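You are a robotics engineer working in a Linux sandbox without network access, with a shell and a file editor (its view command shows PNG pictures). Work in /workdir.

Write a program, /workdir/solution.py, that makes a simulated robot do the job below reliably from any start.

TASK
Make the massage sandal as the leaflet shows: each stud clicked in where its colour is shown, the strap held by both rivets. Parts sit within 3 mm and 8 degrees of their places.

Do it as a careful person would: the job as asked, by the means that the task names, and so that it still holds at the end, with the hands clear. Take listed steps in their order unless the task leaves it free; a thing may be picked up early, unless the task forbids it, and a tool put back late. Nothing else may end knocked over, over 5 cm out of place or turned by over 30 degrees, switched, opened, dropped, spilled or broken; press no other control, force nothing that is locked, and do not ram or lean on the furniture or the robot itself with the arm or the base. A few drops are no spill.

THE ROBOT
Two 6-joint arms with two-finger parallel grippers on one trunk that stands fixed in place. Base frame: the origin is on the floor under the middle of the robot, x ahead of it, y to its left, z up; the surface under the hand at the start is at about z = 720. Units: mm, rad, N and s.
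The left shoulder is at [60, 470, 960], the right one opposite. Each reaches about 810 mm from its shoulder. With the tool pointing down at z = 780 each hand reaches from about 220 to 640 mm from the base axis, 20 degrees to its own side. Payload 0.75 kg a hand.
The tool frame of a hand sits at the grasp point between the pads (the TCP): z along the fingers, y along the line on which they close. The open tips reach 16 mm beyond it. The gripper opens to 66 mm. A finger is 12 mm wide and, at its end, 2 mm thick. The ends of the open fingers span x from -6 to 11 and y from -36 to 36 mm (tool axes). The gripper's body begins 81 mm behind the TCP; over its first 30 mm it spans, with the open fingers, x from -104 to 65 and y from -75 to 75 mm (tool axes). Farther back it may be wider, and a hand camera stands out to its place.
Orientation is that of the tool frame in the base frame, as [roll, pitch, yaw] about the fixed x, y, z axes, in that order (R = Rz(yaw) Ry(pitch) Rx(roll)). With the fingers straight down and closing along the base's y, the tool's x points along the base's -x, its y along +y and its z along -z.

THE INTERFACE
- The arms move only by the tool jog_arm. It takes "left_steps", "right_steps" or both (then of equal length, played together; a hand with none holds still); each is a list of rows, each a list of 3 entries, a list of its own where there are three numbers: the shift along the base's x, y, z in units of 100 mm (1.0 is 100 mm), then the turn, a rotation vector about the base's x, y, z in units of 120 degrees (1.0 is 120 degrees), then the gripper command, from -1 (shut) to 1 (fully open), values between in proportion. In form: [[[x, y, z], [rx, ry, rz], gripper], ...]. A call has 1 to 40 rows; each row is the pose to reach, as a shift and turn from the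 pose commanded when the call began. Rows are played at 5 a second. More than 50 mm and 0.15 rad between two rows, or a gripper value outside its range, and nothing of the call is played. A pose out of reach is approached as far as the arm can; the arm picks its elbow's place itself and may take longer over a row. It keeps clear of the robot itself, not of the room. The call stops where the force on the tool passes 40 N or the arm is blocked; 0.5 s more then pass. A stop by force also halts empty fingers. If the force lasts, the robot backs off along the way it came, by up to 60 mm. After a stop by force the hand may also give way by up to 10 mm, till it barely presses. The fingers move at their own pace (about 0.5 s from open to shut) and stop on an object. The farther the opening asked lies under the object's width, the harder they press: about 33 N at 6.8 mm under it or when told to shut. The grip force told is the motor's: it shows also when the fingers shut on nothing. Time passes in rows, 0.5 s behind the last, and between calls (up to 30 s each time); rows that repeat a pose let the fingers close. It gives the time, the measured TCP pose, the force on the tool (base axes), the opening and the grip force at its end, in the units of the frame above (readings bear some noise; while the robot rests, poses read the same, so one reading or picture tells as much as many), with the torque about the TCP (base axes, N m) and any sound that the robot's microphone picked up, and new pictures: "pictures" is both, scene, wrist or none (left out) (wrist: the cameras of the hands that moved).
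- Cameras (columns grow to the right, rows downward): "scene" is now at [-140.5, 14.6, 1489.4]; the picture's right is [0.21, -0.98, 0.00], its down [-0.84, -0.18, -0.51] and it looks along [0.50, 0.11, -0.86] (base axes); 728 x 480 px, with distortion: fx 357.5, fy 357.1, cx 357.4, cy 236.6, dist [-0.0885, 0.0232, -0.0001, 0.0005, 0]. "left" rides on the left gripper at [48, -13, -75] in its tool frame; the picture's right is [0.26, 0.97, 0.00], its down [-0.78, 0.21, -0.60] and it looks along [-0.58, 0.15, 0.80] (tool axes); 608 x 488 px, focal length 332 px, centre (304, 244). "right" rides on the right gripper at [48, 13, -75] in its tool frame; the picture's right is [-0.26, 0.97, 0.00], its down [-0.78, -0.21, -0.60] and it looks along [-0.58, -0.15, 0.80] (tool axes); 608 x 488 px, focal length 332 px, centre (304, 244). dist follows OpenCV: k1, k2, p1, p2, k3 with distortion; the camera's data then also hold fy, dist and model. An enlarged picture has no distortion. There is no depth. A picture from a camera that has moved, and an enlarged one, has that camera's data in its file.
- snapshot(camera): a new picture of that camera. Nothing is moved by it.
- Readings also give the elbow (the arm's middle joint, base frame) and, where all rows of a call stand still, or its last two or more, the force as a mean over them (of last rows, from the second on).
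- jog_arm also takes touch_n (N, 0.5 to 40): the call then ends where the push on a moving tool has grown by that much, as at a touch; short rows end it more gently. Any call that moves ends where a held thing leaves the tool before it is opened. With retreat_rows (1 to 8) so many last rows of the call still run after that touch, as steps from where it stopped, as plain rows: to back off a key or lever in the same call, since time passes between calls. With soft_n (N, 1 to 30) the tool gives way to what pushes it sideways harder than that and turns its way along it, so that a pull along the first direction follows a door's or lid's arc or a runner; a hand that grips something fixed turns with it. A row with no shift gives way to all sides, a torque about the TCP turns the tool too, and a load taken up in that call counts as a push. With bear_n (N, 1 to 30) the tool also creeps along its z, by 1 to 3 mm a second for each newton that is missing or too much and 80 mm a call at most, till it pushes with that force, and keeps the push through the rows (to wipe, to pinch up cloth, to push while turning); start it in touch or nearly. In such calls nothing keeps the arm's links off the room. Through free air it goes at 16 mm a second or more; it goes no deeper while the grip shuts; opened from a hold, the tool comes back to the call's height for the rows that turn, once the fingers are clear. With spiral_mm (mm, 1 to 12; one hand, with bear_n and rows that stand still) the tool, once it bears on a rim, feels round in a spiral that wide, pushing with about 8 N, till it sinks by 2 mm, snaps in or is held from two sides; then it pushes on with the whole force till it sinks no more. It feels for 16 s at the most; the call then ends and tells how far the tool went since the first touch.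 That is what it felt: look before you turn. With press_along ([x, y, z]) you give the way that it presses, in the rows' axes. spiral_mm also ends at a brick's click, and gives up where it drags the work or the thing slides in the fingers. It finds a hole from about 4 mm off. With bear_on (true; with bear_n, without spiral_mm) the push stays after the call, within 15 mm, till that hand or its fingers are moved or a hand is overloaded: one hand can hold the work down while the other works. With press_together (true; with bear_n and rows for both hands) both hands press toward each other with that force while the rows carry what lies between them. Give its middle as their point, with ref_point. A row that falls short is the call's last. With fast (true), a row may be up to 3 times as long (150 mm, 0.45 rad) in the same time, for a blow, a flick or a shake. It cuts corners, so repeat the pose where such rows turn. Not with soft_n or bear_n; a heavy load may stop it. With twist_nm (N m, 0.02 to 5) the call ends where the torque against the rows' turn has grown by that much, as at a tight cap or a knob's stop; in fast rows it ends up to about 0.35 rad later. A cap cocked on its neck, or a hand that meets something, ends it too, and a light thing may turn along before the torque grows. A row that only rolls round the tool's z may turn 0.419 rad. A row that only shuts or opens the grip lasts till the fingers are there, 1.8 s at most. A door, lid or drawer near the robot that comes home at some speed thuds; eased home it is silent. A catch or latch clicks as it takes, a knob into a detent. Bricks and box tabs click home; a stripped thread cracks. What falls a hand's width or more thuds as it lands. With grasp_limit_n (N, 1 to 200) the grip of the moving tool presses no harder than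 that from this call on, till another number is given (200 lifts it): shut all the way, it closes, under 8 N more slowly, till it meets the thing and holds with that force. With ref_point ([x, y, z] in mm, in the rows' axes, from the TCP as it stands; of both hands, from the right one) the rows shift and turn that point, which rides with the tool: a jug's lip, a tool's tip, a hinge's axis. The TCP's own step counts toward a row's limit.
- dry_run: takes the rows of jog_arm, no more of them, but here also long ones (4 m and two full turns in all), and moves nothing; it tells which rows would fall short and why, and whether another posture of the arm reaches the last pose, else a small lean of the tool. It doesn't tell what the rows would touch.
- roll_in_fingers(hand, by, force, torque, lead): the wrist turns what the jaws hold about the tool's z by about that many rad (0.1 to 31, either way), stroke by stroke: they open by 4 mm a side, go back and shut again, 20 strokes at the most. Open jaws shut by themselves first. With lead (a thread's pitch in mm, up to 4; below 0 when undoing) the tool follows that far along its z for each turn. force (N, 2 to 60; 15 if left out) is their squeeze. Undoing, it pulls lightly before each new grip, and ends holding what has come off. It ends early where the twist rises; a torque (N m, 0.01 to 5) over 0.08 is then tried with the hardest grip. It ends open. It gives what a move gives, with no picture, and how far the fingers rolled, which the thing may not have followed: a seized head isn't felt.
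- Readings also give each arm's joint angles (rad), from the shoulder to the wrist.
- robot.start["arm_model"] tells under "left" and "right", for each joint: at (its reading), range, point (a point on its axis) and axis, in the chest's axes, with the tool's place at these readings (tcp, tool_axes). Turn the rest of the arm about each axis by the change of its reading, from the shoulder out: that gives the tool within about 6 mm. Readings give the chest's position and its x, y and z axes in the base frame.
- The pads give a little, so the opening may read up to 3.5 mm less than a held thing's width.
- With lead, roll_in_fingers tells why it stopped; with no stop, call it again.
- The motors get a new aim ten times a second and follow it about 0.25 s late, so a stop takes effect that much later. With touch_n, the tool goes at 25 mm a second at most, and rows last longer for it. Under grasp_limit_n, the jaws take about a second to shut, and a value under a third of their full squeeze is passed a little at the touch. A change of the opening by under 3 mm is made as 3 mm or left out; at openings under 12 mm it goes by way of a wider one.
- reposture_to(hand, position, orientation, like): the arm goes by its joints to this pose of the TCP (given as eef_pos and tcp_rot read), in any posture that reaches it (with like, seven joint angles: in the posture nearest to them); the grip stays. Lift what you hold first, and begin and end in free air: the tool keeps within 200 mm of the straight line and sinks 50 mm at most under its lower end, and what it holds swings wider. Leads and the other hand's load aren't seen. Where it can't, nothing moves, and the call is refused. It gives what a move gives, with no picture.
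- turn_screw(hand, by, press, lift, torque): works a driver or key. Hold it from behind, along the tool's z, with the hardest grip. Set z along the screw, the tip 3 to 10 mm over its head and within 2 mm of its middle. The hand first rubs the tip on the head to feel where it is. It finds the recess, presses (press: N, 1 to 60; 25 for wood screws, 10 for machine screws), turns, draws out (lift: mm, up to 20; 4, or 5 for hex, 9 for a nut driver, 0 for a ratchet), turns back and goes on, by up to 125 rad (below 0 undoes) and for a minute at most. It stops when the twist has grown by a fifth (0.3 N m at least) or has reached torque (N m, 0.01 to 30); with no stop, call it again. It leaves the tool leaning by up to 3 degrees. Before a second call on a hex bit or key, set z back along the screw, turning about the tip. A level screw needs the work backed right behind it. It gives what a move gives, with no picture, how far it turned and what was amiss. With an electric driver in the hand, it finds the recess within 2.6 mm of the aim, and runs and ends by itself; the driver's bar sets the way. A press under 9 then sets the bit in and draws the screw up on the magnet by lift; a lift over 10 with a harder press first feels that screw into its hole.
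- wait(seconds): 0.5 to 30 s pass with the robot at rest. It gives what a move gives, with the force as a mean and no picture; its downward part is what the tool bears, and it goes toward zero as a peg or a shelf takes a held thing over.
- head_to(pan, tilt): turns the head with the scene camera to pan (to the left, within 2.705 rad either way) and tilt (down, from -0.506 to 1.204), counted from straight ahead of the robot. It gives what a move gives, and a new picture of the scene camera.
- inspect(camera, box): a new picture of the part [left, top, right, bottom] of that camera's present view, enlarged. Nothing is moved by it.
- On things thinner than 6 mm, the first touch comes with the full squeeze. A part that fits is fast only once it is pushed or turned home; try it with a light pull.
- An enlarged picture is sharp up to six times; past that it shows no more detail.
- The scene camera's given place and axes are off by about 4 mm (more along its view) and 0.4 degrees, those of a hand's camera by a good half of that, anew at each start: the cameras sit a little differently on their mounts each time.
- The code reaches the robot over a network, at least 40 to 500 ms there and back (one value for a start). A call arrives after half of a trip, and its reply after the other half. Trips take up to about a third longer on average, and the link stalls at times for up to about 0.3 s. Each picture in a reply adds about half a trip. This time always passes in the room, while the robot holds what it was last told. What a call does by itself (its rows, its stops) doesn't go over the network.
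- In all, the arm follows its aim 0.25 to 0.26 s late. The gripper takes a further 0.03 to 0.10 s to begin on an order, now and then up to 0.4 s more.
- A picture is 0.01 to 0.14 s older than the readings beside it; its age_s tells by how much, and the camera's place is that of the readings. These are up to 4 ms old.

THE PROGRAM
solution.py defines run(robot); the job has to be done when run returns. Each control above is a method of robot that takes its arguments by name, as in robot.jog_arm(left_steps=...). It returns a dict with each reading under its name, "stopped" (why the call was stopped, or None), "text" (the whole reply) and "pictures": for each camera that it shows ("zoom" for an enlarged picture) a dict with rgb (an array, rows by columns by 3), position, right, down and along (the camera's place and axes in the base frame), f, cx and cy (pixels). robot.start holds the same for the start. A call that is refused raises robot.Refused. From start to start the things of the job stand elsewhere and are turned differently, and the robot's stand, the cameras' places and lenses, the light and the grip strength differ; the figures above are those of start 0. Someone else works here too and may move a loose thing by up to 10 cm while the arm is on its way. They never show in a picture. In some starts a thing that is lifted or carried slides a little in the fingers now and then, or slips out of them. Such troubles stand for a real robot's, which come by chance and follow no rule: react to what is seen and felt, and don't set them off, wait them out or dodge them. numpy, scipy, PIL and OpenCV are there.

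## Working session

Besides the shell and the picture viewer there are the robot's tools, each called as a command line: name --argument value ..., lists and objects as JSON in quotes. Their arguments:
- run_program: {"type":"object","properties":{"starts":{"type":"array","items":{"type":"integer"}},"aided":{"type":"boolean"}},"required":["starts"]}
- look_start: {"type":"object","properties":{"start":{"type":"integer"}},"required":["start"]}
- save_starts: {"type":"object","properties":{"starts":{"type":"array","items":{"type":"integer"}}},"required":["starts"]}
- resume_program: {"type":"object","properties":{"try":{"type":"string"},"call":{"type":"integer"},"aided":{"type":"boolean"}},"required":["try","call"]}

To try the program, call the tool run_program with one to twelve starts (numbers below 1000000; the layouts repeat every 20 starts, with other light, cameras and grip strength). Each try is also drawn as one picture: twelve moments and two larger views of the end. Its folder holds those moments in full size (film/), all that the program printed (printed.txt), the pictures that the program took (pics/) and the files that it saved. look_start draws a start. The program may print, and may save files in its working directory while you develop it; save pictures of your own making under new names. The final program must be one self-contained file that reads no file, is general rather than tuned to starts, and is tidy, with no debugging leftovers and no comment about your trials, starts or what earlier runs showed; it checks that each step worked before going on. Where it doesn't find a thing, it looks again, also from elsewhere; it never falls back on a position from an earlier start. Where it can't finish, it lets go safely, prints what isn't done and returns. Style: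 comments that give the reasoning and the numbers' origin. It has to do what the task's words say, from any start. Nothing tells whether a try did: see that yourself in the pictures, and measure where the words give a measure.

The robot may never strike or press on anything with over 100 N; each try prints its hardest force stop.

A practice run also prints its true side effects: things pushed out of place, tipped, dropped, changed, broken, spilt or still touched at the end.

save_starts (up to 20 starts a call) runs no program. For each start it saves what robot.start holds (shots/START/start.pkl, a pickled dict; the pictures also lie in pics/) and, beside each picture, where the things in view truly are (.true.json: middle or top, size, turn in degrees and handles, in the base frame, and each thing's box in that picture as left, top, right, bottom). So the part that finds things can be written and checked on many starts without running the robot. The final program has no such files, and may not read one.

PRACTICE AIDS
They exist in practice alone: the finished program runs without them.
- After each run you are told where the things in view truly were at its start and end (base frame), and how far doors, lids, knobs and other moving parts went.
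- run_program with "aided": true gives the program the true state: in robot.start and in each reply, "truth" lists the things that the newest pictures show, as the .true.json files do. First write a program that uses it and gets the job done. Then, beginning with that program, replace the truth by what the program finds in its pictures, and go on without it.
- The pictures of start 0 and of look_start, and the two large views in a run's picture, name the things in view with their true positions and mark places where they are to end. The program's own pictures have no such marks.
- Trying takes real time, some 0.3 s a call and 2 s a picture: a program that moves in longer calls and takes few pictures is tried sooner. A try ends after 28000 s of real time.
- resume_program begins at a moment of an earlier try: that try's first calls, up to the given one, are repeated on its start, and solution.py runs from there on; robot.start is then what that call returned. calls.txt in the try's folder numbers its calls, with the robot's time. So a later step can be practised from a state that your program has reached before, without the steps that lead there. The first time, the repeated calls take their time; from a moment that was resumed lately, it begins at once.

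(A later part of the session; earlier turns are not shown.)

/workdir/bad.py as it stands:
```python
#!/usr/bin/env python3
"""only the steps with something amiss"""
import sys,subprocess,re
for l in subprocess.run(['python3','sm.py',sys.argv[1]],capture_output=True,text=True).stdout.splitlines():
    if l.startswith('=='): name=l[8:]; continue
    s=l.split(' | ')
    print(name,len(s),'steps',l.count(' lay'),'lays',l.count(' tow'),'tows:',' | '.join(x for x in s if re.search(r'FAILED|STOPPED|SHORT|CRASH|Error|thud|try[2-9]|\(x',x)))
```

run_program --starts '[5008,5011,5012,5014,5015,5016,5017,5018,5020,5022,5023,5033]' --aided true

```text
start 5008: the program ran to its end; ended at 1822 s after 969 calls; force stops 0; side effects: none; picture: runs/075_start5008/film.png
truly, at the start (base frame, mm): wooden sandal sole middle [522.0, -50.0, 742.0], turned -90.0 degrees; black sandal strap middle [400.0, -64.0, 763.0], turned -178.0 degrees; large red massage stud middle [493.0, 123.0, 741.0], turned -145.0 degrees; medium yellow massage stud middle [335.0, 192.0, 738.0], turned 60.0 degrees; small blue massage stud middle [470.0, -260.0, 746.0], turned -90.0 degrees; large red massage stud middle [572.0, -306.0, 741.0], turned 166.0 degrees; medium yellow massage stud middle [549.0, 154.0, 738.0], turned -62.0 degrees; small blue massage stud middle [385.0, 129.0, 736.0], turned -19.0 degrees; medium yellow massage stud middle [557.0, -349.0, 738.0], turned -47.0 degrees; large red massage stud middle [529.0, 260.0, 741.0], turned 2.0 degrees; medium yellow massage stud middle [495.0, -352.0, 738.0], turned -87.0 degrees; small blue massage stud middle [439.0, 269.0, 736.0], turned 31.0 degrees; brass rivet middle [420.0, -260.0, 743.0], turned -90.0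 degrees; brass rivet middle [366.0, -352.0, 736.0], turned -34.0 degrees; grey work board middle [460.0, -50.0, 732.0], turned -90.0 degrees
truly, at the end (base frame, mm): wooden sandal sole middle [383.0, -70.0, 742.0], turned -111.0 degrees; black sandal strap middle [372.0, -92.0, 780.0], turned -110.0 degrees; large red massage stud middle [414.0, -36.0, 756.0], turned -77.0 degrees; medium yellow massage stud middle [428.0, -4.0, 756.0], turned 58.0 degrees; small blue massage stud middle [348.0, -179.0, 755.0], turned 166.0 degrees; large red massage stud middle [376.0, -156.0, 756.0], turned -73.0 degrees; medium yellow massage stud middle [379.0, -24.0, 756.0], turned -164.0 degrees; small blue massage stud middle [394.0, 9.0, 755.0], turned 91.0 degrees; medium yellow massage stud middle [337.0, -139.0, 756.0], turned 110.0 degrees; large red massage stud middle [423.0, 32.0, 756.0], turned -108.0 degrees; medium yellow massage stud middle [368.0, -104.0, 756.0], turned -88.0 degrees; small blue massage stud middle [381.0, -67.0, 755.0], turned 133.0 degrees; brass rivet middle [347.0, -52.0, 756.0], turned 77.0 degrees; brass rivet middle [419.0, -80.0, 756.0], turned 74.0 degrees
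Did not work: the brass part has moved in the fingers
Done: ten studs and both rivets have clicked in.

start 5011: the program ran to its end; ended at 2102 s after 1037 calls; force stops 0; side effects: none; picture: runs/075_start5011/film.png
truly, at the start (base frame, mm): wooden sandal sole middle [541.0, -60.0, 742.0], turned 30.0 degrees; black sandal strap middle [327.0, -162.0, 763.0], turned 98.0 degrees; large red massage stud middle [392.0, 40.0, 740.0], turned 180.0 degrees; medium yellow massage stud middle [315.0, 171.0, 738.0], turned -79.0 degrees; small blue massage stud middle [420.0, -310.0, 746.0], turned -90.0 degrees; large red massage stud middle [477.0, -257.0, 741.0], turned 171.0 degrees; medium yellow massage stud middle [529.0, 84.0, 738.0], turned -21.0 degrees; small blue massage stud middle [313.0, 57.0, 736.0], turned -73.0 degrees; medium yellow massage stud middle [502.0, -354.0, 738.0], turned -55.0 degrees; large red massage stud middle [510.0, 149.0, 741.0], turned 169.0 degrees; medium yellow massage stud middle [420.0, -360.0, 746.0], turned -90.0 degrees; small blue massage stud middle [420.0, 160.0, 746.0], turned -90.0 degrees; brass rivet middle [370.0, -310.0, 743.0], turned -90.0 degrees; brass rivet middle [281.0, -337.0, 736.0], turned -52.0 degrees; grey work board middle [410.0, -100.0, 732.0], turned -90.0 degrees
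truly, at the end (base frame, mm): wooden sandal sole middle [388.0, -129.0, 742.0], turned -12.0 degrees; black sandal strap middle [412.0, -137.0, 780.0], turned -12.0 degrees; large red massage stud middle [474.0, -124.0, 756.0], turned -147.0 degrees; small blue massage stud middle [500.0, -148.0, 755.0], turned 154.0 degrees; large red massage stud middle [280.0, -105.0, 756.0], turned -63.0 degrees; medium yellow massage stud middle [423.0, -139.0, 756.0], turned 136.0 degrees; small blue massage stud middle [308.0, -131.0, 755.0], turned 100.0 degrees; medium yellow massage stud middle [315.0, -95.0, 756.0], turned 135.0 degrees; large red massage stud middle [349.0, -104.0, 756.0], turned 120.0 degrees; medium yellow massage stud middle [343.0, -141.0, 756.0], turned -163.0 degrees; small blue massage stud middle [385.0, -132.0, 755.0], turned -175.0 degrees; brass rivet middle [392.0, -92.0, 756.0], turned 115.0 degrees; brass rivet middle [375.0, -168.0, 756.0], turned 134.0 degrees
Done: ten studs and both rivets have clicked in.

start 5012: the program ran to its end; ended at 2054 s after 992 calls; force stops 0; side effects: none; picture: runs/075_start5012/film.png
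truly, at the start (base frame, mm): wooden sandal sole middle [539.0, 26.0, 742.0], turned -74.0 degrees; black sandal strap middle [338.0, -32.0, 763.0], turned -138.0 degrees; large red massage stud middle [408.0, 142.0, 740.0], turned -1.0 degrees; medium yellow massage stud middle [380.0, 295.0, 738.0], turned -92.0 degrees; small blue massage stud middle [416.0, -208.0, 746.0], turned -90.0 degrees; large red massage stud middle [520.0, -228.0, 741.0], turned -44.0 degrees; medium yellow massage stud middle [537.0, 231.0, 738.0], turned -55.0 degrees; small blue massage stud middle [363.0, 157.0, 736.0], turned 39.0 degrees; medium yellow massage stud middle [466.0, -259.0, 746.0], turned -90.0 degrees; large red massage stud middle [546.0, 288.0, 741.0], turned 129.0 degrees; medium yellow massage stud middle [448.0, -297.0, 738.0], turned -37.0 degrees; small blue massage stud middle [418.0, 262.0, 746.0], turned -90.0 degrees; brass rivet middle [366.0, -208.0, 743.0], turned -90.0 degrees; brass rivet middle [351.0, -314.0, 736.0], turned -57.0 degrees; grey work board middle [407.0, 2.0, 732.0], turned -90.0 degrees
truly, at the end (base frame, mm): wooden sandal sole middle [385.0, -34.0, 742.0], turned -42.0 degrees; black sandal strap middle [401.0, -52.0, 780.0], turned -41.0 degrees; large red massage stud middle [363.0, 7.0, 756.0], turned -149.0 degrees; medium yellow massage stud middle [411.0, -60.0, 756.0], turned 62.0 degrees; small blue massage stud middle [381.0, -35.0, 755.0], turned 165.0 degrees; large red massage stud middle [462.0, -71.0, 756.0], turned -119.0 degrees; medium yellow massage stud middle [338.0, 31.0, 756.0], turned 61.0 degrees; small blue massage stud middle [474.0, -105.0, 755.0], turned -100.0 degrees; medium yellow massage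 stud middle [433.0, -101.0, 756.0], turned 165.0 degrees; large red massage stud middle [302.0, 39.0, 756.0], turned 107.0 degrees; medium yellow massage stud middle [340.0, -22.0, 756.0], turned -89.0 degrees; small blue massage stud middle [314.0, 4.0, 755.0], turned -134.0 degrees; brass rivet middle [406.0, -4.0, 756.0], turned 129.0 degrees; brass rivet middle [354.0, -62.0, 756.0], turned 155.0 degrees
Did not work: the brass part has moved in the fingers
Done: ten studs and both rivets have clicked in.

start 5014: the program ran to its end; ended at 1943 s after 1048 calls; force stops 0; side effects: none; picture: runs/075_start5014/film.png
truly, at the start (base frame, mm): wooden sandal sole middle [540.0, 19.0, 742.0], turned -50.0 degrees; black sandal strap middle [313.0, 19.0, 763.0], turned -112.0 degrees; large red massage stud middle [420.0, 210.0, 747.0], turned -90.0 degrees; medium yellow massage stud middle [327.0, 285.0, 738.0], turned -126.0 degrees; small blue massage stud middle [420.0, -210.0, 746.0], turned -90.0 degrees; large red massage stud middle [517.0, -237.0, 741.0], turned -36.0 degrees; medium yellow massage stud middle [470.0, 210.0, 746.0], turned -90.0 degrees; small blue massage stud middle [273.0, 237.0, 736.0], turned 64.0 degrees; medium yellow massage stud middle [488.0, -293.0, 738.0], turned 69.0 degrees; large red massage stud middle [491.0, 312.0, 741.0], turned -63.0 degrees; medium yellow massage stud middle [420.0, -260.0, 746.0], turned -90.0 degrees; small blue massage stud middle [399.0, 306.0, 736.0], turned -141.0 degrees; brass rivet middle [370.0, -210.0, 743.0], turned -90.0 degrees; brass rivet middle [296.0, -282.0, 736.0], turned -153.0 degrees; grey work board middle [410.0, 0.0, 732.0], turned -90.0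 degrees; pale blue toothbrush middle [715.0, 291.0, 727.0], turned 95.0 degrees
truly, at the end (base frame, mm): wooden sandal sole middle [396.0, -95.0, 742.0], turned 2.0 degrees; black sandal strap middle [420.0, -96.0, 780.0], turned 2.0 degrees; large red massage stud middle [286.0, -99.0, 756.0], turned 128.0 degrees; medium yellow massage stud middle [355.0, -117.0, 756.0], turned -90.0 degrees; small blue massage stud middle [509.0, -84.0, 755.0], turned -160.0 degrees; large red massage stud middle [478.0, -67.0, 756.0], turned -108.0 degrees; medium yellow massage stud middle [317.0, -79.0, 756.0], turned -180.0 degrees; small blue massage stud middle [318.0, -116.0, 755.0], turned -31.0 degrees; large red massage stud middle [352.0, -80.0, 756.0], turned 170.0 degrees; medium yellow massage stud middle [433.0, -95.0, 756.0], turned 155.0 degrees; small blue massage stud middle [394.0, -98.0, 755.0], turned 157.0 degrees; brass rivet middle [393.0, -136.0, 756.0], turned 155.0 degrees; brass rivet middle [390.0, -58.0, 756.0], turned -146.0 degrees
Did not work: the fingers do not get round a yellow part
Did not work: the fingers missed a yellow part
Done: ten studs and both rivets have clicked in.

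start 5015: the program ran to its end; ended at 1871 s after 979 calls; force stops 0; side effects: none; picture: runs/075_start5015/film.png
truly, at the start (base frame, mm): wooden sandal sole middle [534.0, -66.0, 742.0], turned -46.0 degrees; black sandal strap middle [321.0, -84.0, 763.0], turned -109.0 degrees; large red massage stud middle [420.0, 160.0, 747.0], turned -90.0 degrees; medium yellow massage stud middle [356.0, 256.0, 738.0], turned 58.0 degrees; small blue massage stud middle [420.0, -260.0, 746.0], turned -90.0 degrees; large red massage stud middle [498.0, -270.0, 741.0], turned -166.0 degrees; medium yellow massage stud middle [526.0, 161.0, 738.0], turned 36.0 degrees; small blue massage stud middle [325.0, 94.0, 736.0], turned 59.0 degrees; medium yellow massage stud middle [443.0, -367.0, 738.0], turned 63.0 degrees; large red massage stud middle [467.0, 281.0, 731.0], turned 54.0 degrees; medium yellow massage stud middle [385.0, -340.0, 738.0], turned -120.0 degrees; small blue massage stud middle [394.0, 251.0, 736.0], turned 41.0 degrees; brass rivet middle [338.0, -296.0, 736.0], turned 98.0 degrees; brass rivet middle [292.0, -368.0, 736.0], turned -61.0 degrees; grey work board middle [410.0, -50.0, 732.0], turned -90.0 degrees; pale blue toothbrush middle [715.0, 241.0, 727.0], turned 95.0 degrees
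truly, at the end (base frame, mm): wooden sandal sole middle [339.0, -70.0, 742.0], turned -63.0 degrees; black sandal strap middle [348.0, -93.0, 780.0], turned -63.0 degrees; large red massage stud middle [334.0, -24.0, 756.0], turned 136.0 degrees; medium yellow massage stud middle [302.0, -42.0, 756.0], turned -44.0 degrees; small blue massage stud middle [335.0, -69.0, 755.0], turned 177.0 degrees; large red massage stud middle [398.0, -133.0, 756.0], turned 120.0 degrees; medium yellow massage stud middle [320.0, 8.0, 756.0], turned -90.0 degrees; small blue massage stud middle [287.0, -8.0, 755.0], turned 44.0 degrees; medium yellow massage stud middle [359.0, -150.0, 756.0], turned -59.0 degrees; large red massage stud middle [289.0, 29.0, 756.0], turned 75.0 degrees; medium yellow massage stud middle [354.0, -104.0, 756.0], turned -105.0 degrees; small blue massage stud middle [395.0, -169.0, 755.0], turned -43.0 degrees; brass rivet middle [300.0, -84.0, 756.0], turned 112.0 degrees; brass rivet middle [370.0, -49.0, 756.0], turned 166.0 degrees
Did not work: a yellow part is not where it was
Done: ten studs and both rivets have clicked in.

start 5016: the program ran to its end; ended at 1944 s after 1057 calls; force stops 0; side effects: none; picture: runs/075_start5016/film.png
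truly, at the start (base frame, mm): wooden sandal sole middle [553.0, -103.0, 742.0], turned -30.0 degrees; black sandal strap middle [328.0, 28.0, 763.0], turned -91.0 degrees; large red massage stud middle [431.0, 99.0, 741.0], turned -55.0 degrees; medium yellow massage stud middle [337.0, 223.0, 738.0], turned -96.0 degrees; small blue massage stud middle [420.0, -268.0, 746.0], turned -91.0 degrees; large red massage stud middle [470.0, -269.0, 747.0], turned -91.0 degrees; medium yellow massage stud middle [507.0, 164.0, 738.0], turned 49.0 degrees; small blue massage stud middle [352.0, 118.0, 736.0], turned 48.0 degrees; medium yellow massage stud middle [511.0, -332.0, 738.0], turned -52.0 degrees; large red massage stud middle [513.0, 245.0, 741.0], turned -175.0 degrees; medium yellow massage stud middle [419.0, -318.0, 746.0], turned -91.0 degrees; small blue massage stud middle [401.0, 259.0, 736.0], turned 12.0 degrees; brass rivet middle [307.0, -285.0, 736.0], turned 83.0 degrees; brass rivet middle [338.0, -310.0, 736.0], turned 30.0 degrees; grey work board middle [412.0, -58.0, 732.0], turned -91.0 degrees
truly, at the end (base frame, mm): wooden sandal sole middle [373.0, -127.0, 742.0], turned -42.0 degrees; black sandal strap middle [391.0, -144.0, 780.0], turned -42.0 degrees; large red massage stud middle [352.0, -86.0, 756.0], turned 89.0 degrees; medium yellow massage stud middle [400.0, -153.0, 756.0], turned 153.0 degrees; small blue massage stud middle [370.0, -128.0, 755.0], turned -106.0 degrees; large red massage stud middle [451.0, -164.0, 756.0], turned -92.0 degrees; medium yellow massage stud middle [327.0, -61.0, 756.0], turned 92.0 degrees; small blue massage stud middle [302.0, -89.0, 755.0], turned -28.0 degrees; medium yellow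 massage stud middle [329.0, -115.0, 756.0], turned -75.0 degrees; large red massage stud middle [291.0, -54.0, 756.0], turned 54.0 degrees; medium yellow massage stud middle [422.0, -194.0, 756.0], turned -90.0 degrees; small blue massage stud middle [463.0, -198.0, 755.0], turned -45.0 degrees; brass rivet middle [395.0, -96.0, 756.0], turned 150.0 degrees; brass rivet middle [343.0, -155.0, 756.0], turned 106.0 degrees
Done: ten studs and both rivets have clicked in.

start 5017: the program ran to its end; ended at 1759 s after 921 calls; force stops 2, the hardest at 40 N; side effects: none; picture: runs/075_start5017/film.png
truly, at the start (base frame, mm): wooden sandal sole middle [531.0, 32.0, 742.0], turned -71.0 degrees; black sandal strap middle [344.0, -5.0, 763.0], turned -85.0 degrees; large red massage stud middle [403.0, 157.0, 741.0], turned 63.0 degrees; medium yellow massage stud middle [323.0, 268.0, 738.0], turned 65.0 degrees; small blue massage stud middle [420.0, -210.0, 746.0], turned -90.0 degrees; large red massage stud middle [470.0, -210.0, 747.0], turned -90.0 degrees; medium yellow massage stud middle [470.0, 210.0, 746.0], turned -90.0 degrees; small blue massage stud middle [370.0, 210.0, 746.0], turned -90.0 degrees; medium yellow massage stud middle [550.0, -232.0, 738.0], turned -48.0 degrees; large red massage stud middle [526.0, 276.0, 741.0], turned -26.0 degrees; medium yellow massage stud middle [423.0, -286.0, 740.0], turned -27.0 degrees; small blue massage stud middle [420.0, 260.0, 746.0], turned -90.0 degrees; brass rivet middle [347.0, -184.0, 736.0], turned -75.0 degrees; brass rivet middle [355.0, -307.0, 736.0], turned 52.0 degrees; grey work board middle [410.0, 0.0, 732.0], turned -90.0 degrees; pale blue toothbrush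 middle [715.0, 291.0, 727.0], turned 95.0 degrees
truly, at the end (base frame, mm): wooden sandal sole middle [350.0, -21.0, 742.0], turned -49.0 degrees; black sandal strap middle [365.0, -41.0, 780.0], turned -49.0 degrees; large red massage stud middle [279.0, 63.0, 756.0], turned -162.0 degrees; medium yellow massage stud middle [390.0, -94.0, 756.0], turned 137.0 degrees; small blue massage stud middle [347.0, -21.0, 755.0], turned 166.0 degrees; large red massage stud middle [423.0, -68.0, 756.0], turned 166.0 degrees; medium yellow massage stud middle [313.0, 50.0, 756.0], turned 176.0 degrees; small blue massage stud middle [285.0, 26.0, 755.0], turned 74.0 degrees; medium yellow massage stud middle [308.0, -3.0, 756.0], turned -106.0 degrees; large red massage stud middle [334.0, 22.0, 756.0], turned -73.0 degrees; medium yellow massage stud middle [373.0, -50.0, 756.0], turned 123.0 degrees; small blue massage stud middle [429.0, -103.0, 755.0], turned 165.0 degrees; brass rivet middle [317.0, -44.0, 756.0], turned 105.0 degrees; brass rivet middle [376.0, 7.0, 756.0], turned 62.0 degrees
Done: ten studs and both rivets have clicked in.

start 5018: the program ran to its end; ended at 2047 s after 979 calls; force stops 1, the hardest at 40 N; side effects: none; picture: runs/075_start5018/film.png
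truly, at the start (base frame, mm): wooden sandal sole middle [530.0, 36.0, 742.0], turned -91.0 degrees; black sandal strap middle [294.0, -21.0, 758.0], turned 97.0 degrees; large red massage stud middle [444.0, 193.0, 741.0], turned -129.0 degrees; medium yellow massage stud middle [315.0, 297.0, 738.0], turned -99.0 degrees; small blue massage stud middle [424.0, -175.0, 746.0], turned -90.0 degrees; large red massage stud middle [552.0, -172.0, 741.0], turned 127.0 degrees; medium yellow massage stud middle [505.0, 249.0, 738.0], turned 14.0 degrees; small blue massage stud middle [311.0, 198.0, 736.0], turned -93.0 degrees; medium yellow massage stud middle [522.0, -268.0, 738.0], turned -7.0 degrees; large red massage stud middle [475.0, 326.0, 741.0], turned -134.0 degrees; medium yellow massage stud middle [424.0, -225.0, 746.0], turned -90.0 degrees; small blue massage stud middle [420.0, 295.0, 746.0], turned -90.0 degrees; brass rivet middle [394.0, -150.0, 736.0], turned -63.0 degrees; brass rivet middle [328.0, -200.0, 736.0], turned 27.0 degrees; grey work board middle [412.0, 35.0, 732.0], turned -90.0 degrees; pale blue toothbrush middle [715.0, 341.0, 727.0], turned 95.0 degrees
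truly, at the end (base frame, mm): wooden sandal sole middle [364.0, 107.0, 742.0], turned -33.0 degrees; black sandal strap middle [376.0, 94.0, 787.0], turned -27.0 degrees; large red massage stud middle [336.0, 145.0, 756.0], turned -96.0 degrees; medium yellow massage stud middle [394.0, 86.0, 756.0], turned 86.0 degrees; small blue massage stud middle [360.0, 106.0, 755.0], turned -107.0 degrees; large red massage stud middle [446.0, 82.0, 756.0], turned 77.0 degrees; medium yellow massage stud middle [308.0, 165.0, 756.0], turned 84.0 degrees; small blue massage stud middle [288.0, 134.0, 755.0], turned 13.0 degrees; medium yellow massage stud middle [422.0, 48.0, 756.0], turned -78.0 degrees; large red massage stud middle [272.0, 168.0, 756.0], turned 141.0 degrees; medium yellow massage stud middle [318.0, 112.0, 756.0], turned -94.0 degrees; small blue massage stud middle [462.0, 50.0, 755.0], turned -157.0 degrees; brass rivet middle [395.0, -151.0, 736.0], turned -65.0 degrees; brass rivet middle [393.0, 608.0, 726.0], turned 133.0 degrees
Did not work: the brass part has moved in the fingers
Did not work: the brass part has moved in the fingers
Did not work: there is no place for the brass
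Did not work: there is no place for the brass
Did not work: there is no place for the brass
Did not work: there is no place for the brass
Did not work: there is no place for the brass
Did not work: there is no place for the brass
Did not work: there is no place for the brass
Did not work: there is no place for the brass
Did not work: there is no place for the brass
Did not work: there is no place for the brass
Did not work: there is no place for the brass
Did not work: there is no place for the brass
Not done: 2 brass part(s) not clicked in; the strap is not on the sole

start 5020: the program ran to its end; ended at 1864 s after 1005 calls; force stops 0; side effects: none; picture: runs/075_start5020/film.png
truly, at the start (base frame, mm): wooden sandal sole middle [501.0, 1.0, 742.0], turned -9.0 degrees; black sandal strap middle [410.0, 233.0, 763.0], turned -158.0 degrees; large red massage stud middle [504.0, 251.0, 741.0], turned -87.0 degrees; medium yellow massage stud middle [391.0, 359.0, 738.0], turned -119.0 degrees; small blue massage stud middle [470.0, -110.0, 746.0], turned -90.0 degrees; large red massage stud middle [520.0, -110.0, 747.0], turned -90.0 degrees; medium yellow massage stud middle [623.0, 327.0, 730.0], turned -3.0 degrees; small blue massage stud middle [420.0, 310.0, 746.0], turned -90.0 degrees; medium yellow massage stud middle [579.0, -147.0, 738.0], turned -137.0 degrees; large red massage stud middle [638.0, 398.0, 731.0], turned 86.0 degrees; medium yellow massage stud middle [470.0, -160.0, 746.0], turned -90.0 degrees; small blue massage stud middle [470.0, 360.0, 746.0], turned -90.0 degrees; brass rivet middle [361.0, -122.0, 736.0], turned 69.0 degrees; brass rivet middle [380.0, -173.0, 736.0], turned 88.0 degrees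; grey work board middle [460.0, 100.0, 732.0], turned -90.0 degrees
truly, at the end (base frame, mm): wooden sandal sole middle [373.0, 98.0, 742.0], turned -83.0 degrees; black sandal strap middle [374.0, 74.0, 780.0], turned -83.0 degrees; large red massage stud middle [383.0, 143.0, 756.0], turned 125.0 degrees; medium yellow massage stud middle [347.0, 137.0, 756.0], turned 74.0 degrees; small blue massage stud middle [369.0, 100.0, 755.0], turned 0.0 degrees; large red massage stud middle [407.0, 19.0, 756.0], turned -87.0 degrees; medium yellow massage stud middle [381.0, 178.0, 756.0], turned -92.0 degrees; small blue massage stud middle [393.0, -14.0, 755.0], turned 157.0 degrees; medium yellow massage stud middle [375.0, 62.0, 756.0], turned 73.0 degrees; large red massage stud middle [359.0, 208.0, 756.0], turned -150.0 degrees; medium yellow massage stud middle [365.0, 16.0, 756.0], turned -86.0 degrees; small blue massage stud middle [344.0, 173.0, 755.0], turned -121.0 degrees; brass rivet middle [332.0, 97.0, 756.0], turned 59.0 degrees; brass rivet middle [409.0, 107.0, 756.0], turned 89.0 degrees
Done: ten studs and both rivets have clicked in.

start 5022: the program ran to its end; ended at 1846 s after 942 calls; force stops 0; side effects: none; picture: runs/075_start5022/film.png
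truly, at the start (base frame, mm): wooden sandal sole middle [471.0, 10.0, 742.0], turned -91.0 degrees; black sandal strap middle [308.0, 48.0, 763.0], turned -58.0 degrees; large red massage stud middle [397.0, 186.0, 741.0], turned -123.0 degrees; medium yellow massage stud middle [336.0, 274.0, 738.0], turned -139.0 degrees; small blue massage stud middle [415.0, -199.0, 746.0], turned -91.0 degrees; large red massage stud middle [508.0, -199.0, 741.0], turned 17.0 degrees; medium yellow massage stud middle [472.0, 220.0, 746.0], turned -91.0 degrees; small blue massage stud middle [322.0, 181.0, 736.0], turned 172.0 degrees; medium yellow massage stud middle [563.0, -219.0, 730.0], turned 25.0 degrees; large red massage stud middle [538.0, 252.0, 741.0], turned -135.0 degrees; medium yellow massage stud middle [404.0, -288.0, 738.0], turned -125.0 degrees; small blue massage stud middle [434.0, 317.0, 736.0], turned -63.0 degrees; brass rivet middle [365.0, -198.0, 743.0], turned -91.0 degrees; brass rivet middle [334.0, -216.0, 736.0], turned 134.0 degrees; grey work board middle [409.0, 11.0, 732.0], turned -91.0 degrees
truly, at the end (base frame, mm): wooden sandal sole middle [371.0, -55.0, 742.0], turned -47.0 degrees; black sandal strap middle [386.0, -74.0, 780.0], turned -47.0 degrees; large red massage stud middle [353.0, -12.0, 756.0], turned 103.0 degrees; medium yellow massage stud middle [395.0, -83.0, 756.0], turned 59.0 degrees; small blue massage stud middle [304.0, -11.0, 755.0], turned 164.0 degrees; large red massage stud middle [445.0, -99.0, 756.0], turned -90.0 degrees; medium yellow massage stud middle [331.0, 15.0, 756.0], turned -150.0 degrees; small blue massage stud middle [367.0, -55.0, 755.0], turned 88.0 degrees; medium yellow massage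 stud middle [327.0, -39.0, 756.0], turned 43.0 degrees; large red massage stud middle [295.0, 26.0, 756.0], turned -135.0 degrees; medium yellow massage stud middle [413.0, -126.0, 756.0], turned -91.0 degrees; small blue massage stud middle [453.0, -133.0, 755.0], turned -73.0 degrees; brass rivet middle [338.0, -80.0, 756.0], turned 80.0 degrees; brass rivet middle [395.0, -26.0, 756.0], turned 179.0 degrees; horsehair polish brush middle [600.0, -680.0, 738.0], turned -78.0 degrees
Done: ten studs and both rivets have clicked in.

start 5023: the program ran to its end; ended at 1924 s after 981 calls; force stops 0; side effects: none; picture: runs/075_start5023/film.png
truly, at the start (base frame, mm): wooden sandal sole middle [539.0, -217.0, 742.0], turned -59.0 degrees; black sandal strap middle [311.0, -166.0, 763.0], turned 83.0 degrees; large red massage stud middle [395.0, -26.0, 741.0], turned 108.0 degrees; medium yellow massage stud middle [329.0, 35.0, 738.0], turned -56.0 degrees; small blue massage stud middle [420.0, -410.0, 746.0], turned -90.0 degrees; large red massage stud middle [470.0, -410.0, 747.0], turned -90.0 degrees; medium yellow massage stud middle [470.0, 10.0, 746.0], turned -90.0 degrees; small blue massage stud middle [297.0, -29.0, 736.0], turned 19.0 degrees; medium yellow massage stud middle [509.0, -469.0, 738.0], turned 0.0 degrees; large red massage stud middle [437.0, 189.0, 730.0], turned 61.0 degrees; medium yellow massage stud middle [420.0, -460.0, 746.0], turned -90.0 degrees; small blue massage stud middle [392.0, 107.0, 736.0], turned -88.0 degrees; brass rivet middle [311.0, -443.0, 736.0], turned -60.0 degrees; brass rivet middle [315.0, -477.0, 736.0], turned 53.0 degrees; grey work board middle [410.0, -200.0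, 732.0], turned -90.0 degrees
truly, at the end (base frame, mm): wooden sandal sole middle [343.0, -127.0, 742.0], turned -62.0 degrees; black sandal strap middle [353.0, -149.0, 780.0], turned -61.0 degrees; large red massage stud middle [403.0, -189.0, 756.0], turned 110.0 degrees; medium yellow massage stud middle [359.0, -160.0, 756.0], turned -144.0 degrees; small blue massage stud middle [340.0, -126.0, 755.0], turned -145.0 degrees; large red massage stud middle [291.0, -30.0, 756.0], turned -60.0 degrees; medium yellow massage stud middle [365.0, -207.0, 756.0], turned -46.0 degrees; small blue massage stud middle [290.0, -67.0, 755.0], turned -58.0 degrees; medium yellow massage stud middle [305.0, -100.0, 756.0], turned -41.0 degrees; large red massage stud middle [337.0, -81.0, 756.0], turned -180.0 degrees; medium yellow massage stud middle [322.0, -49.0, 756.0], turned -67.0 degrees; small blue massage stud middle [402.0, -224.0, 755.0], turned -75.0 degrees; brass rivet middle [374.0, -106.0, 756.0], turned 134.0 degrees; brass rivet middle [305.0, -142.0, 756.0], turned 121.0 degrees
Did not work: it is not where it was
Done: ten studs and both rivets have clicked in.

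start 5033: the program ran to its end; ended at 1818 s after 874 calls; force stops 0; side effects: none; picture: runs/075_start5033/film.png
truly, at the start (base frame, mm): wooden sandal sole middle [552.0, -169.0, 742.0], turned 51.0 degrees; black sandal strap middle [353.0, -90.0, 763.0], turned -101.0 degrees; large red massage stud middle [420.0, 10.0, 747.0], turned -90.0 degrees; medium yellow massage stud middle [316.0, 82.0, 738.0], turned -73.0 degrees; small blue massage stud middle [420.0, -410.0, 746.0], turned -90.0 degrees; large red massage stud middle [525.0, -396.0, 741.0], turned 47.0 degrees; medium yellow massage stud middle [523.0, 19.0, 738.0], turned -5.0 degrees; small blue massage stud middle [350.0, -21.0, 736.0], turned -43.0 degrees; medium yellow massage stud middle [493.0, -500.0, 738.0], turned 46.0 degrees; large red massage stud middle [493.0, 94.0, 741.0], turned 0.0 degrees; medium yellow massage stud middle [440.0, -493.0, 738.0], turned -32.0 degrees; small blue massage stud middle [454.0, 106.0, 736.0], turned 42.0 degrees; brass rivet middle [394.0, -379.0, 736.0], turned 27.0 degrees; brass rivet middle [322.0, -501.0, 736.0], turned -18.0 degrees; grey work board middle [410.0, -200.0, 732.0], turned -90.0 degrees
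truly, at the end (base frame, mm): wooden sandal sole middle [375.0, -125.0, 742.0], turned 33.0 degrees; black sandal strap middle [342.0, -701.0, 753.0], turned -3.0 degrees; large red massage stud middle [432.0, -60.0, 756.0], turned -129.0 degrees; medium yellow massage stud middle [453.0, -96.0, 756.0], turned -81.0 degrees; large red massage stud middle [330.0, -135.0, 756.0], turned 72.0 degrees; medium yellow massage stud middle [352.0, -165.0, 756.0], turned -61.0 degrees; small blue massage stud middle [467.0, -58.0, 755.0], turned 41.0 degrees; medium yellow massage stud middle [300.0, -152.0, 756.0], turned -45.0 degrees; large red massage stud middle [283.0, -185.0, 756.0], turned 62.0 degrees; medium yellow massage stud middle [407.0, -107.0, 756.0], turned -165.0 degrees; small blue massage stud middle [320.0, -183.0, 755.0], turned -33.0 degrees; brass rivet middle [394.0, -379.0, 736.0], turned 28.0 degrees; brass rivet middle [322.0, -501.0, 736.0], turned -18.0 degrees
Did not work: it is not where it was
Did not work: no part that is still needed can be taken
Did not work: no part that is still needed can be taken
Did not work: no part that is still needed can be taken
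Did not work: no part that is still needed can be taken
Did not work: no part that is still needed can be taken
Did not work: no part that is still needed can be taken
Did not work: no part that is still needed can be taken
Did not work: no part that is still needed can be taken
Did not work: no part that is still needed can be taken
Did not work: no part that is still needed can be taken
Did not work: no part that is still needed can be taken
Did not work: no part that is still needed can be taken
Did not work: no part that is still needed can be taken
Not done: 1 blue part(s) not clicked in; 2 brass part(s) not clicked in; the strap is not on the sole
```

```bash
cd /workdir && python3 bad.py 075 | sed -E 's/@[0-9]+ [lr] [a-z]{2}\([-0-9,]+\) a[-0-9]+ (felt )*SET[0-9]+ (silent )?try[23]( \| )?//g' | cut -c1-700
```

```text
075_start5008 25 steps 9 lays 1 tows: @880 l br(384,117,736) a50 FAILED the brass part has moved in the fingers
075_start5011 27 steps 8 lays 4 tows: 
075_start5012 27 steps 7 lays 1 tows: @740 r br(369,-213,745) a20 felt FAILED the brass part has moved in the fingers
075_start5014 28 steps 7 lays 2 tows: @470 r ye(493,-309,738) a-100 FAILED the fingers do not get round a yellow part | @494 r ye(496,-309,738) a-120 w5.56 FAILED the fingers missed a yellow part | 
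075_start5015 27 steps 11 lays 1 tows: @392 l ye(422,97,738) a50 FAILED a yellow part is not where it was | 
075_start5016 28 steps 12 lays 1 tows: 
075_start5017 25 steps 6 lays 1 tows: @211 STOPPED stopped in row 7 (right hand): the force on the tool passed it PRESSED 5 True 0 ([349.0, -24.0, 755.0], 165.0, 0) | @279 STOPPED stopped in row 7 (left hand): the force on the tool passed its PRESSED 2 True 0 ([288.0, 25.0, 755.0], 73.0, 0)
075_start5018 26 steps 6 lays 2 tows: @194 STOPPED stopped in row 7 (left hand): the force on the tool passed its PRESSED 5 True 0 ([373.0, 76.0, 755.0], -103.0, 0) | @809 l br(365,-87,736) a50 FAILED the brass part has moved in the fingers | @864 FAILED the brass part has moved in the fingers | @890 FAILED there is no place for the brass | (x10) | @966 FAILED there is no place for the brass FAILED there is no place for the brass END ['2 brass part(s) not clicked in', 'the strap is not on the sole']
075_start5020 24 steps 7 lays 3 tows: 
075_start5022 26 steps 9 lays 1 tows: 
075_start5023 27 steps 9 lays 2 tows: @365 r ye(337,33,738) a-70 FAILED it is not where it was | 
075_start5033 23 steps 7 lays 1 tows: @204 r bl(462,-186,736) a50 FAILED it is not where it was | @715 FAILED no part that is still needed can be taken | (x12) | @860 FAILED no part that is still needed can be taken END ['1 blue part(s) not clicked in', '2 brass part(s) not clicked in'
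```

```bash
cd /workdir && wc -l src/*.py && python3 sm.py 075_start5018 | tail -50
```

```text
    83 src/a_geom.py
   115 src/a_kit.py
   519 src/b_vision.py
   422 src/c_arm.py
   434 src/d_world.py
   470 src/e_plan.py
   579 src/f_skills.py
   222 src/g_main.py
    66 src/z_dev.py
  2910 total
== runs/075_start5018
@0 l re(471,329,739) a20 SET0 | @68 tow+++++ | @100 l bl(417,298,745) a30 SET9 | @141 r bl(422,-171,745) a30 SET5 silent try1 | @194 STOPPED stopped in row 7 (left hand): the force on the tool passed its PRESSED 5 True 0 ([373.0, 76.0, 755.0], -103.0, 0) | @221 r ye(422,-221,745) a30 SET4 try1 | @275 l ye(309,301,738) a80 lay | @303 l ye(484,126,738) a50 SET6 | @341 l bl(311,201,736) a-100 lay | @366 l bl(310,232,736) a50 felt SET2 silent try3 | @452 PRESSED 2 True 0 ([294.0, 100.0, 755.0], 17.0, 0) | @476 r re(557,-170,729) a40 SET7 | @516 r ye(520,-267,738) a-70 lay | @541 r ye(439,-80,738) a50 SET8 | @584 l ye(503,249,738) a136 w21 lay | @608 l ye(478,135,738) a50 SET1 | @650 l re(443,196,743) a140 lay | @674 l re(456,185,740) a50 SET3 | @716 tow+ | @743 strap l | @784 r br(325,-194,736) a-100 lay | @809 l br(365,-87,736) a50 FAILED the brass part has moved in the fingers | @864 FAILED the brass part has moved in the fingers | @890 FAILED there is no place for the brass | (x10) | @966 FAILED there is no place for the brass FAILED there is no place for the brass END ['2 brass part(s) not clicked in', 'the strap is not on the sole']
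```

```bash
cd /workdir && cat src/g_main.py
```

```text
# ---------------------------------------------------------------- the job
# Thirteen parts, each laid down anew once or twice on the way, take about 40 steps.
MOST_STEPS, MOST_FAILURES = 90, 12
PANS = (0.0, 0.2, -0.2)


class Job(Hands):
    """Does the leaflet's steps in their order, and looks at the kit anew before each move."""

    def __init__(self, robot):
        super().__init__(robot)
        self.tows = 0

    def work(self):
        idle = 0
        for _ in range(MOST_STEPS):
            checkpoint(self)  #DEV
            if self.is_done() and self.attempt(self.look) and self.is_done():
                break
            clicked, worked = len(self.world.clicked), self.attempt(self.step)
            idle = 0 if len(self.world.clicked) > clicked else idle + 1
            # Steps that work and yet lead to no click for long go round in a circle.
            if worked and idle < 6:
                self.failures = 0
                continue
            self.failures += 1
            for arm in self.arms:
                self.attempt(self.retreat, arm)
            if self.failures > MOST_FAILURES:
                break
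        for arm in self.arms:
            if arm.kind and not self.attempt(self.put_down, arm):
                self.attempt(self.set_down_here, arm)
            self.attempt(self.park, arm)
        self.report()

    @staticmethod
    def attempt(action, *arguments):
        """Whether an action worked. A picture that shows nothing can also leave a fit without data."""
        try:
            action(*arguments)
        except (Failed, ValueError, IndexError, cv2.error) as failure:
            print('Did not work:', failure)
            log('FAILED', failure if isinstance(failure, Failed) else traceback.format_exc())  #DEV
            return False
        return True

    def is_done(self):
        return self.world.clicked == {*STUDS, *RIVETS}

    def report(self):
        world = self.world
        missing = collections.Counter(KINDS[k] for k in (*STUDS, *RIVETS) if k not in world.clicked)
        left = ['%d %s part(s) not clicked in' % (count, kind) for kind, count in missing.items()]
        left += ['a %s part was pressed hard but did not click' % KINDS[k] for k in world.clicked if self.silent.get(k)]
        left += ['the strap is not on the sole'] * (not world.strap_seated)
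        print('Not done: ' + '; '.join(left) if left else 'Done: ten studs and both rivets have clicked in.')
        log('END', left)  #DEV

    def look(self):
        for arm in self.arms:
            self.park(arm)
            for _ in range(3):
                if arm.calibrated or arm.calibrate():
                    break
                # Its fingers may show better against another ground.
                arm.line(arm.pose()[0] + (40, -60 * arm.side, 0))
            arm.calibrated = True
            self.park(arm)
        # When things keep going wrong, the head looks from another side.
        self.world.aim_head(PANS[self.failures // 2 % 3])
        self.world.survey(self.failures)

    def step(self):
        """Does the next thing to do."""
        world = self.world
        self.look()
        loaded = [arm for arm in self.arms if arm.kind]
        if loaded:
            self.use(loaded[0])
        elif self.strap_in_the_way() and within(world.on_sole(SOLE_EDGE), world.strap[0] + world.strap[1] @ STRAP_MIDDLE) > -20:
            self.fetch_strap()
        elif world.filled - world.clicked:
            self.press_home(min(world.filled - world.clicked))
        elif world.clicked and self.tows < 5 and self.improve_sole():
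            return
        elif not world.studs_in():
            self.fetch(('red', 'yellow', 'blue'))
        elif not world.strap_seated:
            self.fetch_strap()
        else:
            self.fetch(('brass',))

    def strap_in_the_way(self):
        """Whether it is loose on the board."""
        world = self.world
        return (world.strap is not None and not world.strap_seated
                and abs((world.strap[0] - world.board[0]) @ world.board[1][:, 1]) < BOARD_HALF[1])

    def fetch_strap(self):
        """Picks the strap: for the sole once the studs are in, and else to set it aside."""
        world, planner, cost = self.world, self.planner('strap'), np.inf
        if world.strap is None:
            raise Failed('the strap is not in sight')
        if world.studs_in():
            cost, arm, hold = planner.strap_grasp(world.strap, False)
        if cost == np.inf:
            cost, arm, hold = planner.strap_grasp(world.strap, True)
        if cost == np.inf:
            raise Failed('the strap is out of reach')
        if cost > DEAD_END and world.studs_in() and not world.stranded:
            world.stranded = True
            raise Failed('the arm that reaches the strap does not reach its place')
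        log('PICK STRAP', arm.name, cost, hold.load[1][2], hold.width)  #DEV
        self.pick_strap(arm, hold)
        self.use(arm)

    def best_tow(self, *without):
        """The gain of the best way to tow the sole, and its hole, grasp and pulls."""
        world, plans = self.world, []
        heights = world.heights(('sole', *without))
        for k in world.clicked & set(STUDS):
            grasps = list(self.planner(k, *without).grasps(world.seated_part(k), TILTS[3:8]))
            for arm in self.arms:
                grasp = cheapest(g for g in grasps if g.arm is arm)
                if grasp.cost < np.inf:
                    gain, pulls = plan_tow(world, self.arms, k, grasp, heights)
                    plans.append((gain - 0.3 * grasp.cost, k, grasp, pulls))
        log('tow?', without, [(round(float(p[0]), 1), p[2].arm.name, p[1]) for p in plans])  #DEV
        return max(plans, key=lambda p: p[0], default=(0,))

    def improve_sole(self):
        """Tows the sole to where both arms reach it well, if that gains enough."""
        world = self.world
        place, yaw = complex(*world.sole[0][:2]), azimuth_of(world.sole[1][:, 0])
        log('sole cost', sole_cost(world, self.arms, np.array([place]), np.array([yaw])))  #DEV
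        if world.strap_seated and not self.failures or sole_cost(world, self.arms, np.array([place]), np.array([yaw])) < 2:
            return False
        gain, *plan = self.best_tow()
        if self.strap_in_the_way() and not world.studs_in() and self.best_tow('strap')[0] > gain + 1.5:
            self.fetch_strap()
        elif gain > 1.5:
            self.tows += 1
            self.tow(*plan)
        else:
            return False
        return True

    def fetch(self, kinds):
        """Picks the part that is best taken next, and uses it."""
        world = self.world
        unknown = [part for part in world.parts if part.axis is None and part.failures < 2 + self.failures]
        for part in sorted(unknown, key=lambda part: (not world.on_the_brink(part), part.middle[1])):
            try:
                self.examine(part)
                if world.on_the_brink(part) and not self.failures:      # the others can wait
                    break
            except Failed:
                log('FAILED', traceback.format_exc().splitlines()[-1])  #DEV
                part.failures += 1
        if world.filled - world.clicked:
            return
        options, world.hemmed = [], hemmed_holes(world, self.arms) if world.clicked else set()
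        log('hemmed', world.hemmed)  #DEV
        for part in world.parts:
            if part.axis is None or not world.open_holes(part.kind):
                continue
            urgent = world.on_the_brink(part)
            if part.kind in kinds or urgent:
                planner = self.planner(part)
                grasp = planner.direct(part)
                if grasp.cost > 8 and (world.clicked or self.failures or urgent):
                    relay = planner.relay(part)
                    grasp = cheapest([grasp, relay._replace(cost=relay.cost + 3)])
                # A hand that leans far needs room, so such parts go in while the sole is empty.
                options.append((grasp.cost - 5 * (bool(world.clicked) and part.axis[2] > -0.9) - 30 * urgent, part, grasp))
        log('options', [(o[1].kind[:2], round(float(o[0]), 1)) for o in options])  #DEV
        cost, part, grasp = cheapest(options, (np.inf, None, None))
        if (cost > 14 or self.failures > 2) and self.strap_in_the_way() and (world.clicked or cost == np.inf):
            return self.fetch_strap()
        world.stranded = cost == np.inf
        if world.stranded:
            world.parts = []        # one may have been taken for something else, so all are examined anew
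            raise Failed('no part that is still needed can be taken')
        log('PICK', grasp.arm.name, part.kind, part.centre, part.axis, 'tool', grasp.axes[:, 2], 'angle', np.degrees(hold_angle(grasp.axes, part.axis)), 'width', grasp.width, grasp.opening)  #DEV
        self.pick(part, grasp)
        self.use(grasp.arm)

    def use(self, arm):
        """Sets what the hand holds in its place, or else puts it down so that it can be taken better."""
        world, planner = self.world, self.planner(arm.kind)
        arm.tries += 1
        if arm.tries < 4 and arm.kind == 'strap':
            if world.studs_in() and arm.width > 30 and planner.strap_cost(arm, world.sole, arm.load) < np.inf:
                return self.seat_strap(arm)
        elif arm.tries < 4 and held_to_set_in(arm) and (arm.kind != 'brass' or world.strap_seated):
            # A stem has play for 3 degrees in its hole, which helps at the edge of the arm's reach.
            for slant in (0, 0.06, -0.06):
                cost, k, azimuth = planner.setting(arm, arm.kind, hold_angle(np.eye(3), arm.load[1][:, 2]) + slant)
                log('USE', arm.kind, np.degrees(hold_angle(np.eye(3), arm.load[1][:, 2])), cost, k, azimuth)  #DEV
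                if cost < 14 or cost < self.laying(arm)[0] + 3:
                    return self.set_in(arm, k, azimuth, slant)
        self.put_down(arm)

    def laying(self, arm):
        return self.planner().laying(arm, arm.kind, arm.load[0], arm.load[1][:, 2], arm.width + 10, self.picked)

    def put_down(self, arm):
        if arm.kind == 'strap':
            cost, pose = self.planner('strap').strap_aside(arm, arm.load)
        else:
            cost, *pose = self.laying(arm)
        if cost == np.inf:
            raise Failed('there is no place for the %s' % arm.kind)
        log('LAY', arm.kind, cost, pose[0], pose[1] @ arm.load[1][:, 2], pose[1][:, 2])  #DEV
        self.put_strap(arm, pose) if arm.kind == 'strap' else self.lay(arm, *pose)


def run(robot):
    Job(robot).work()
```

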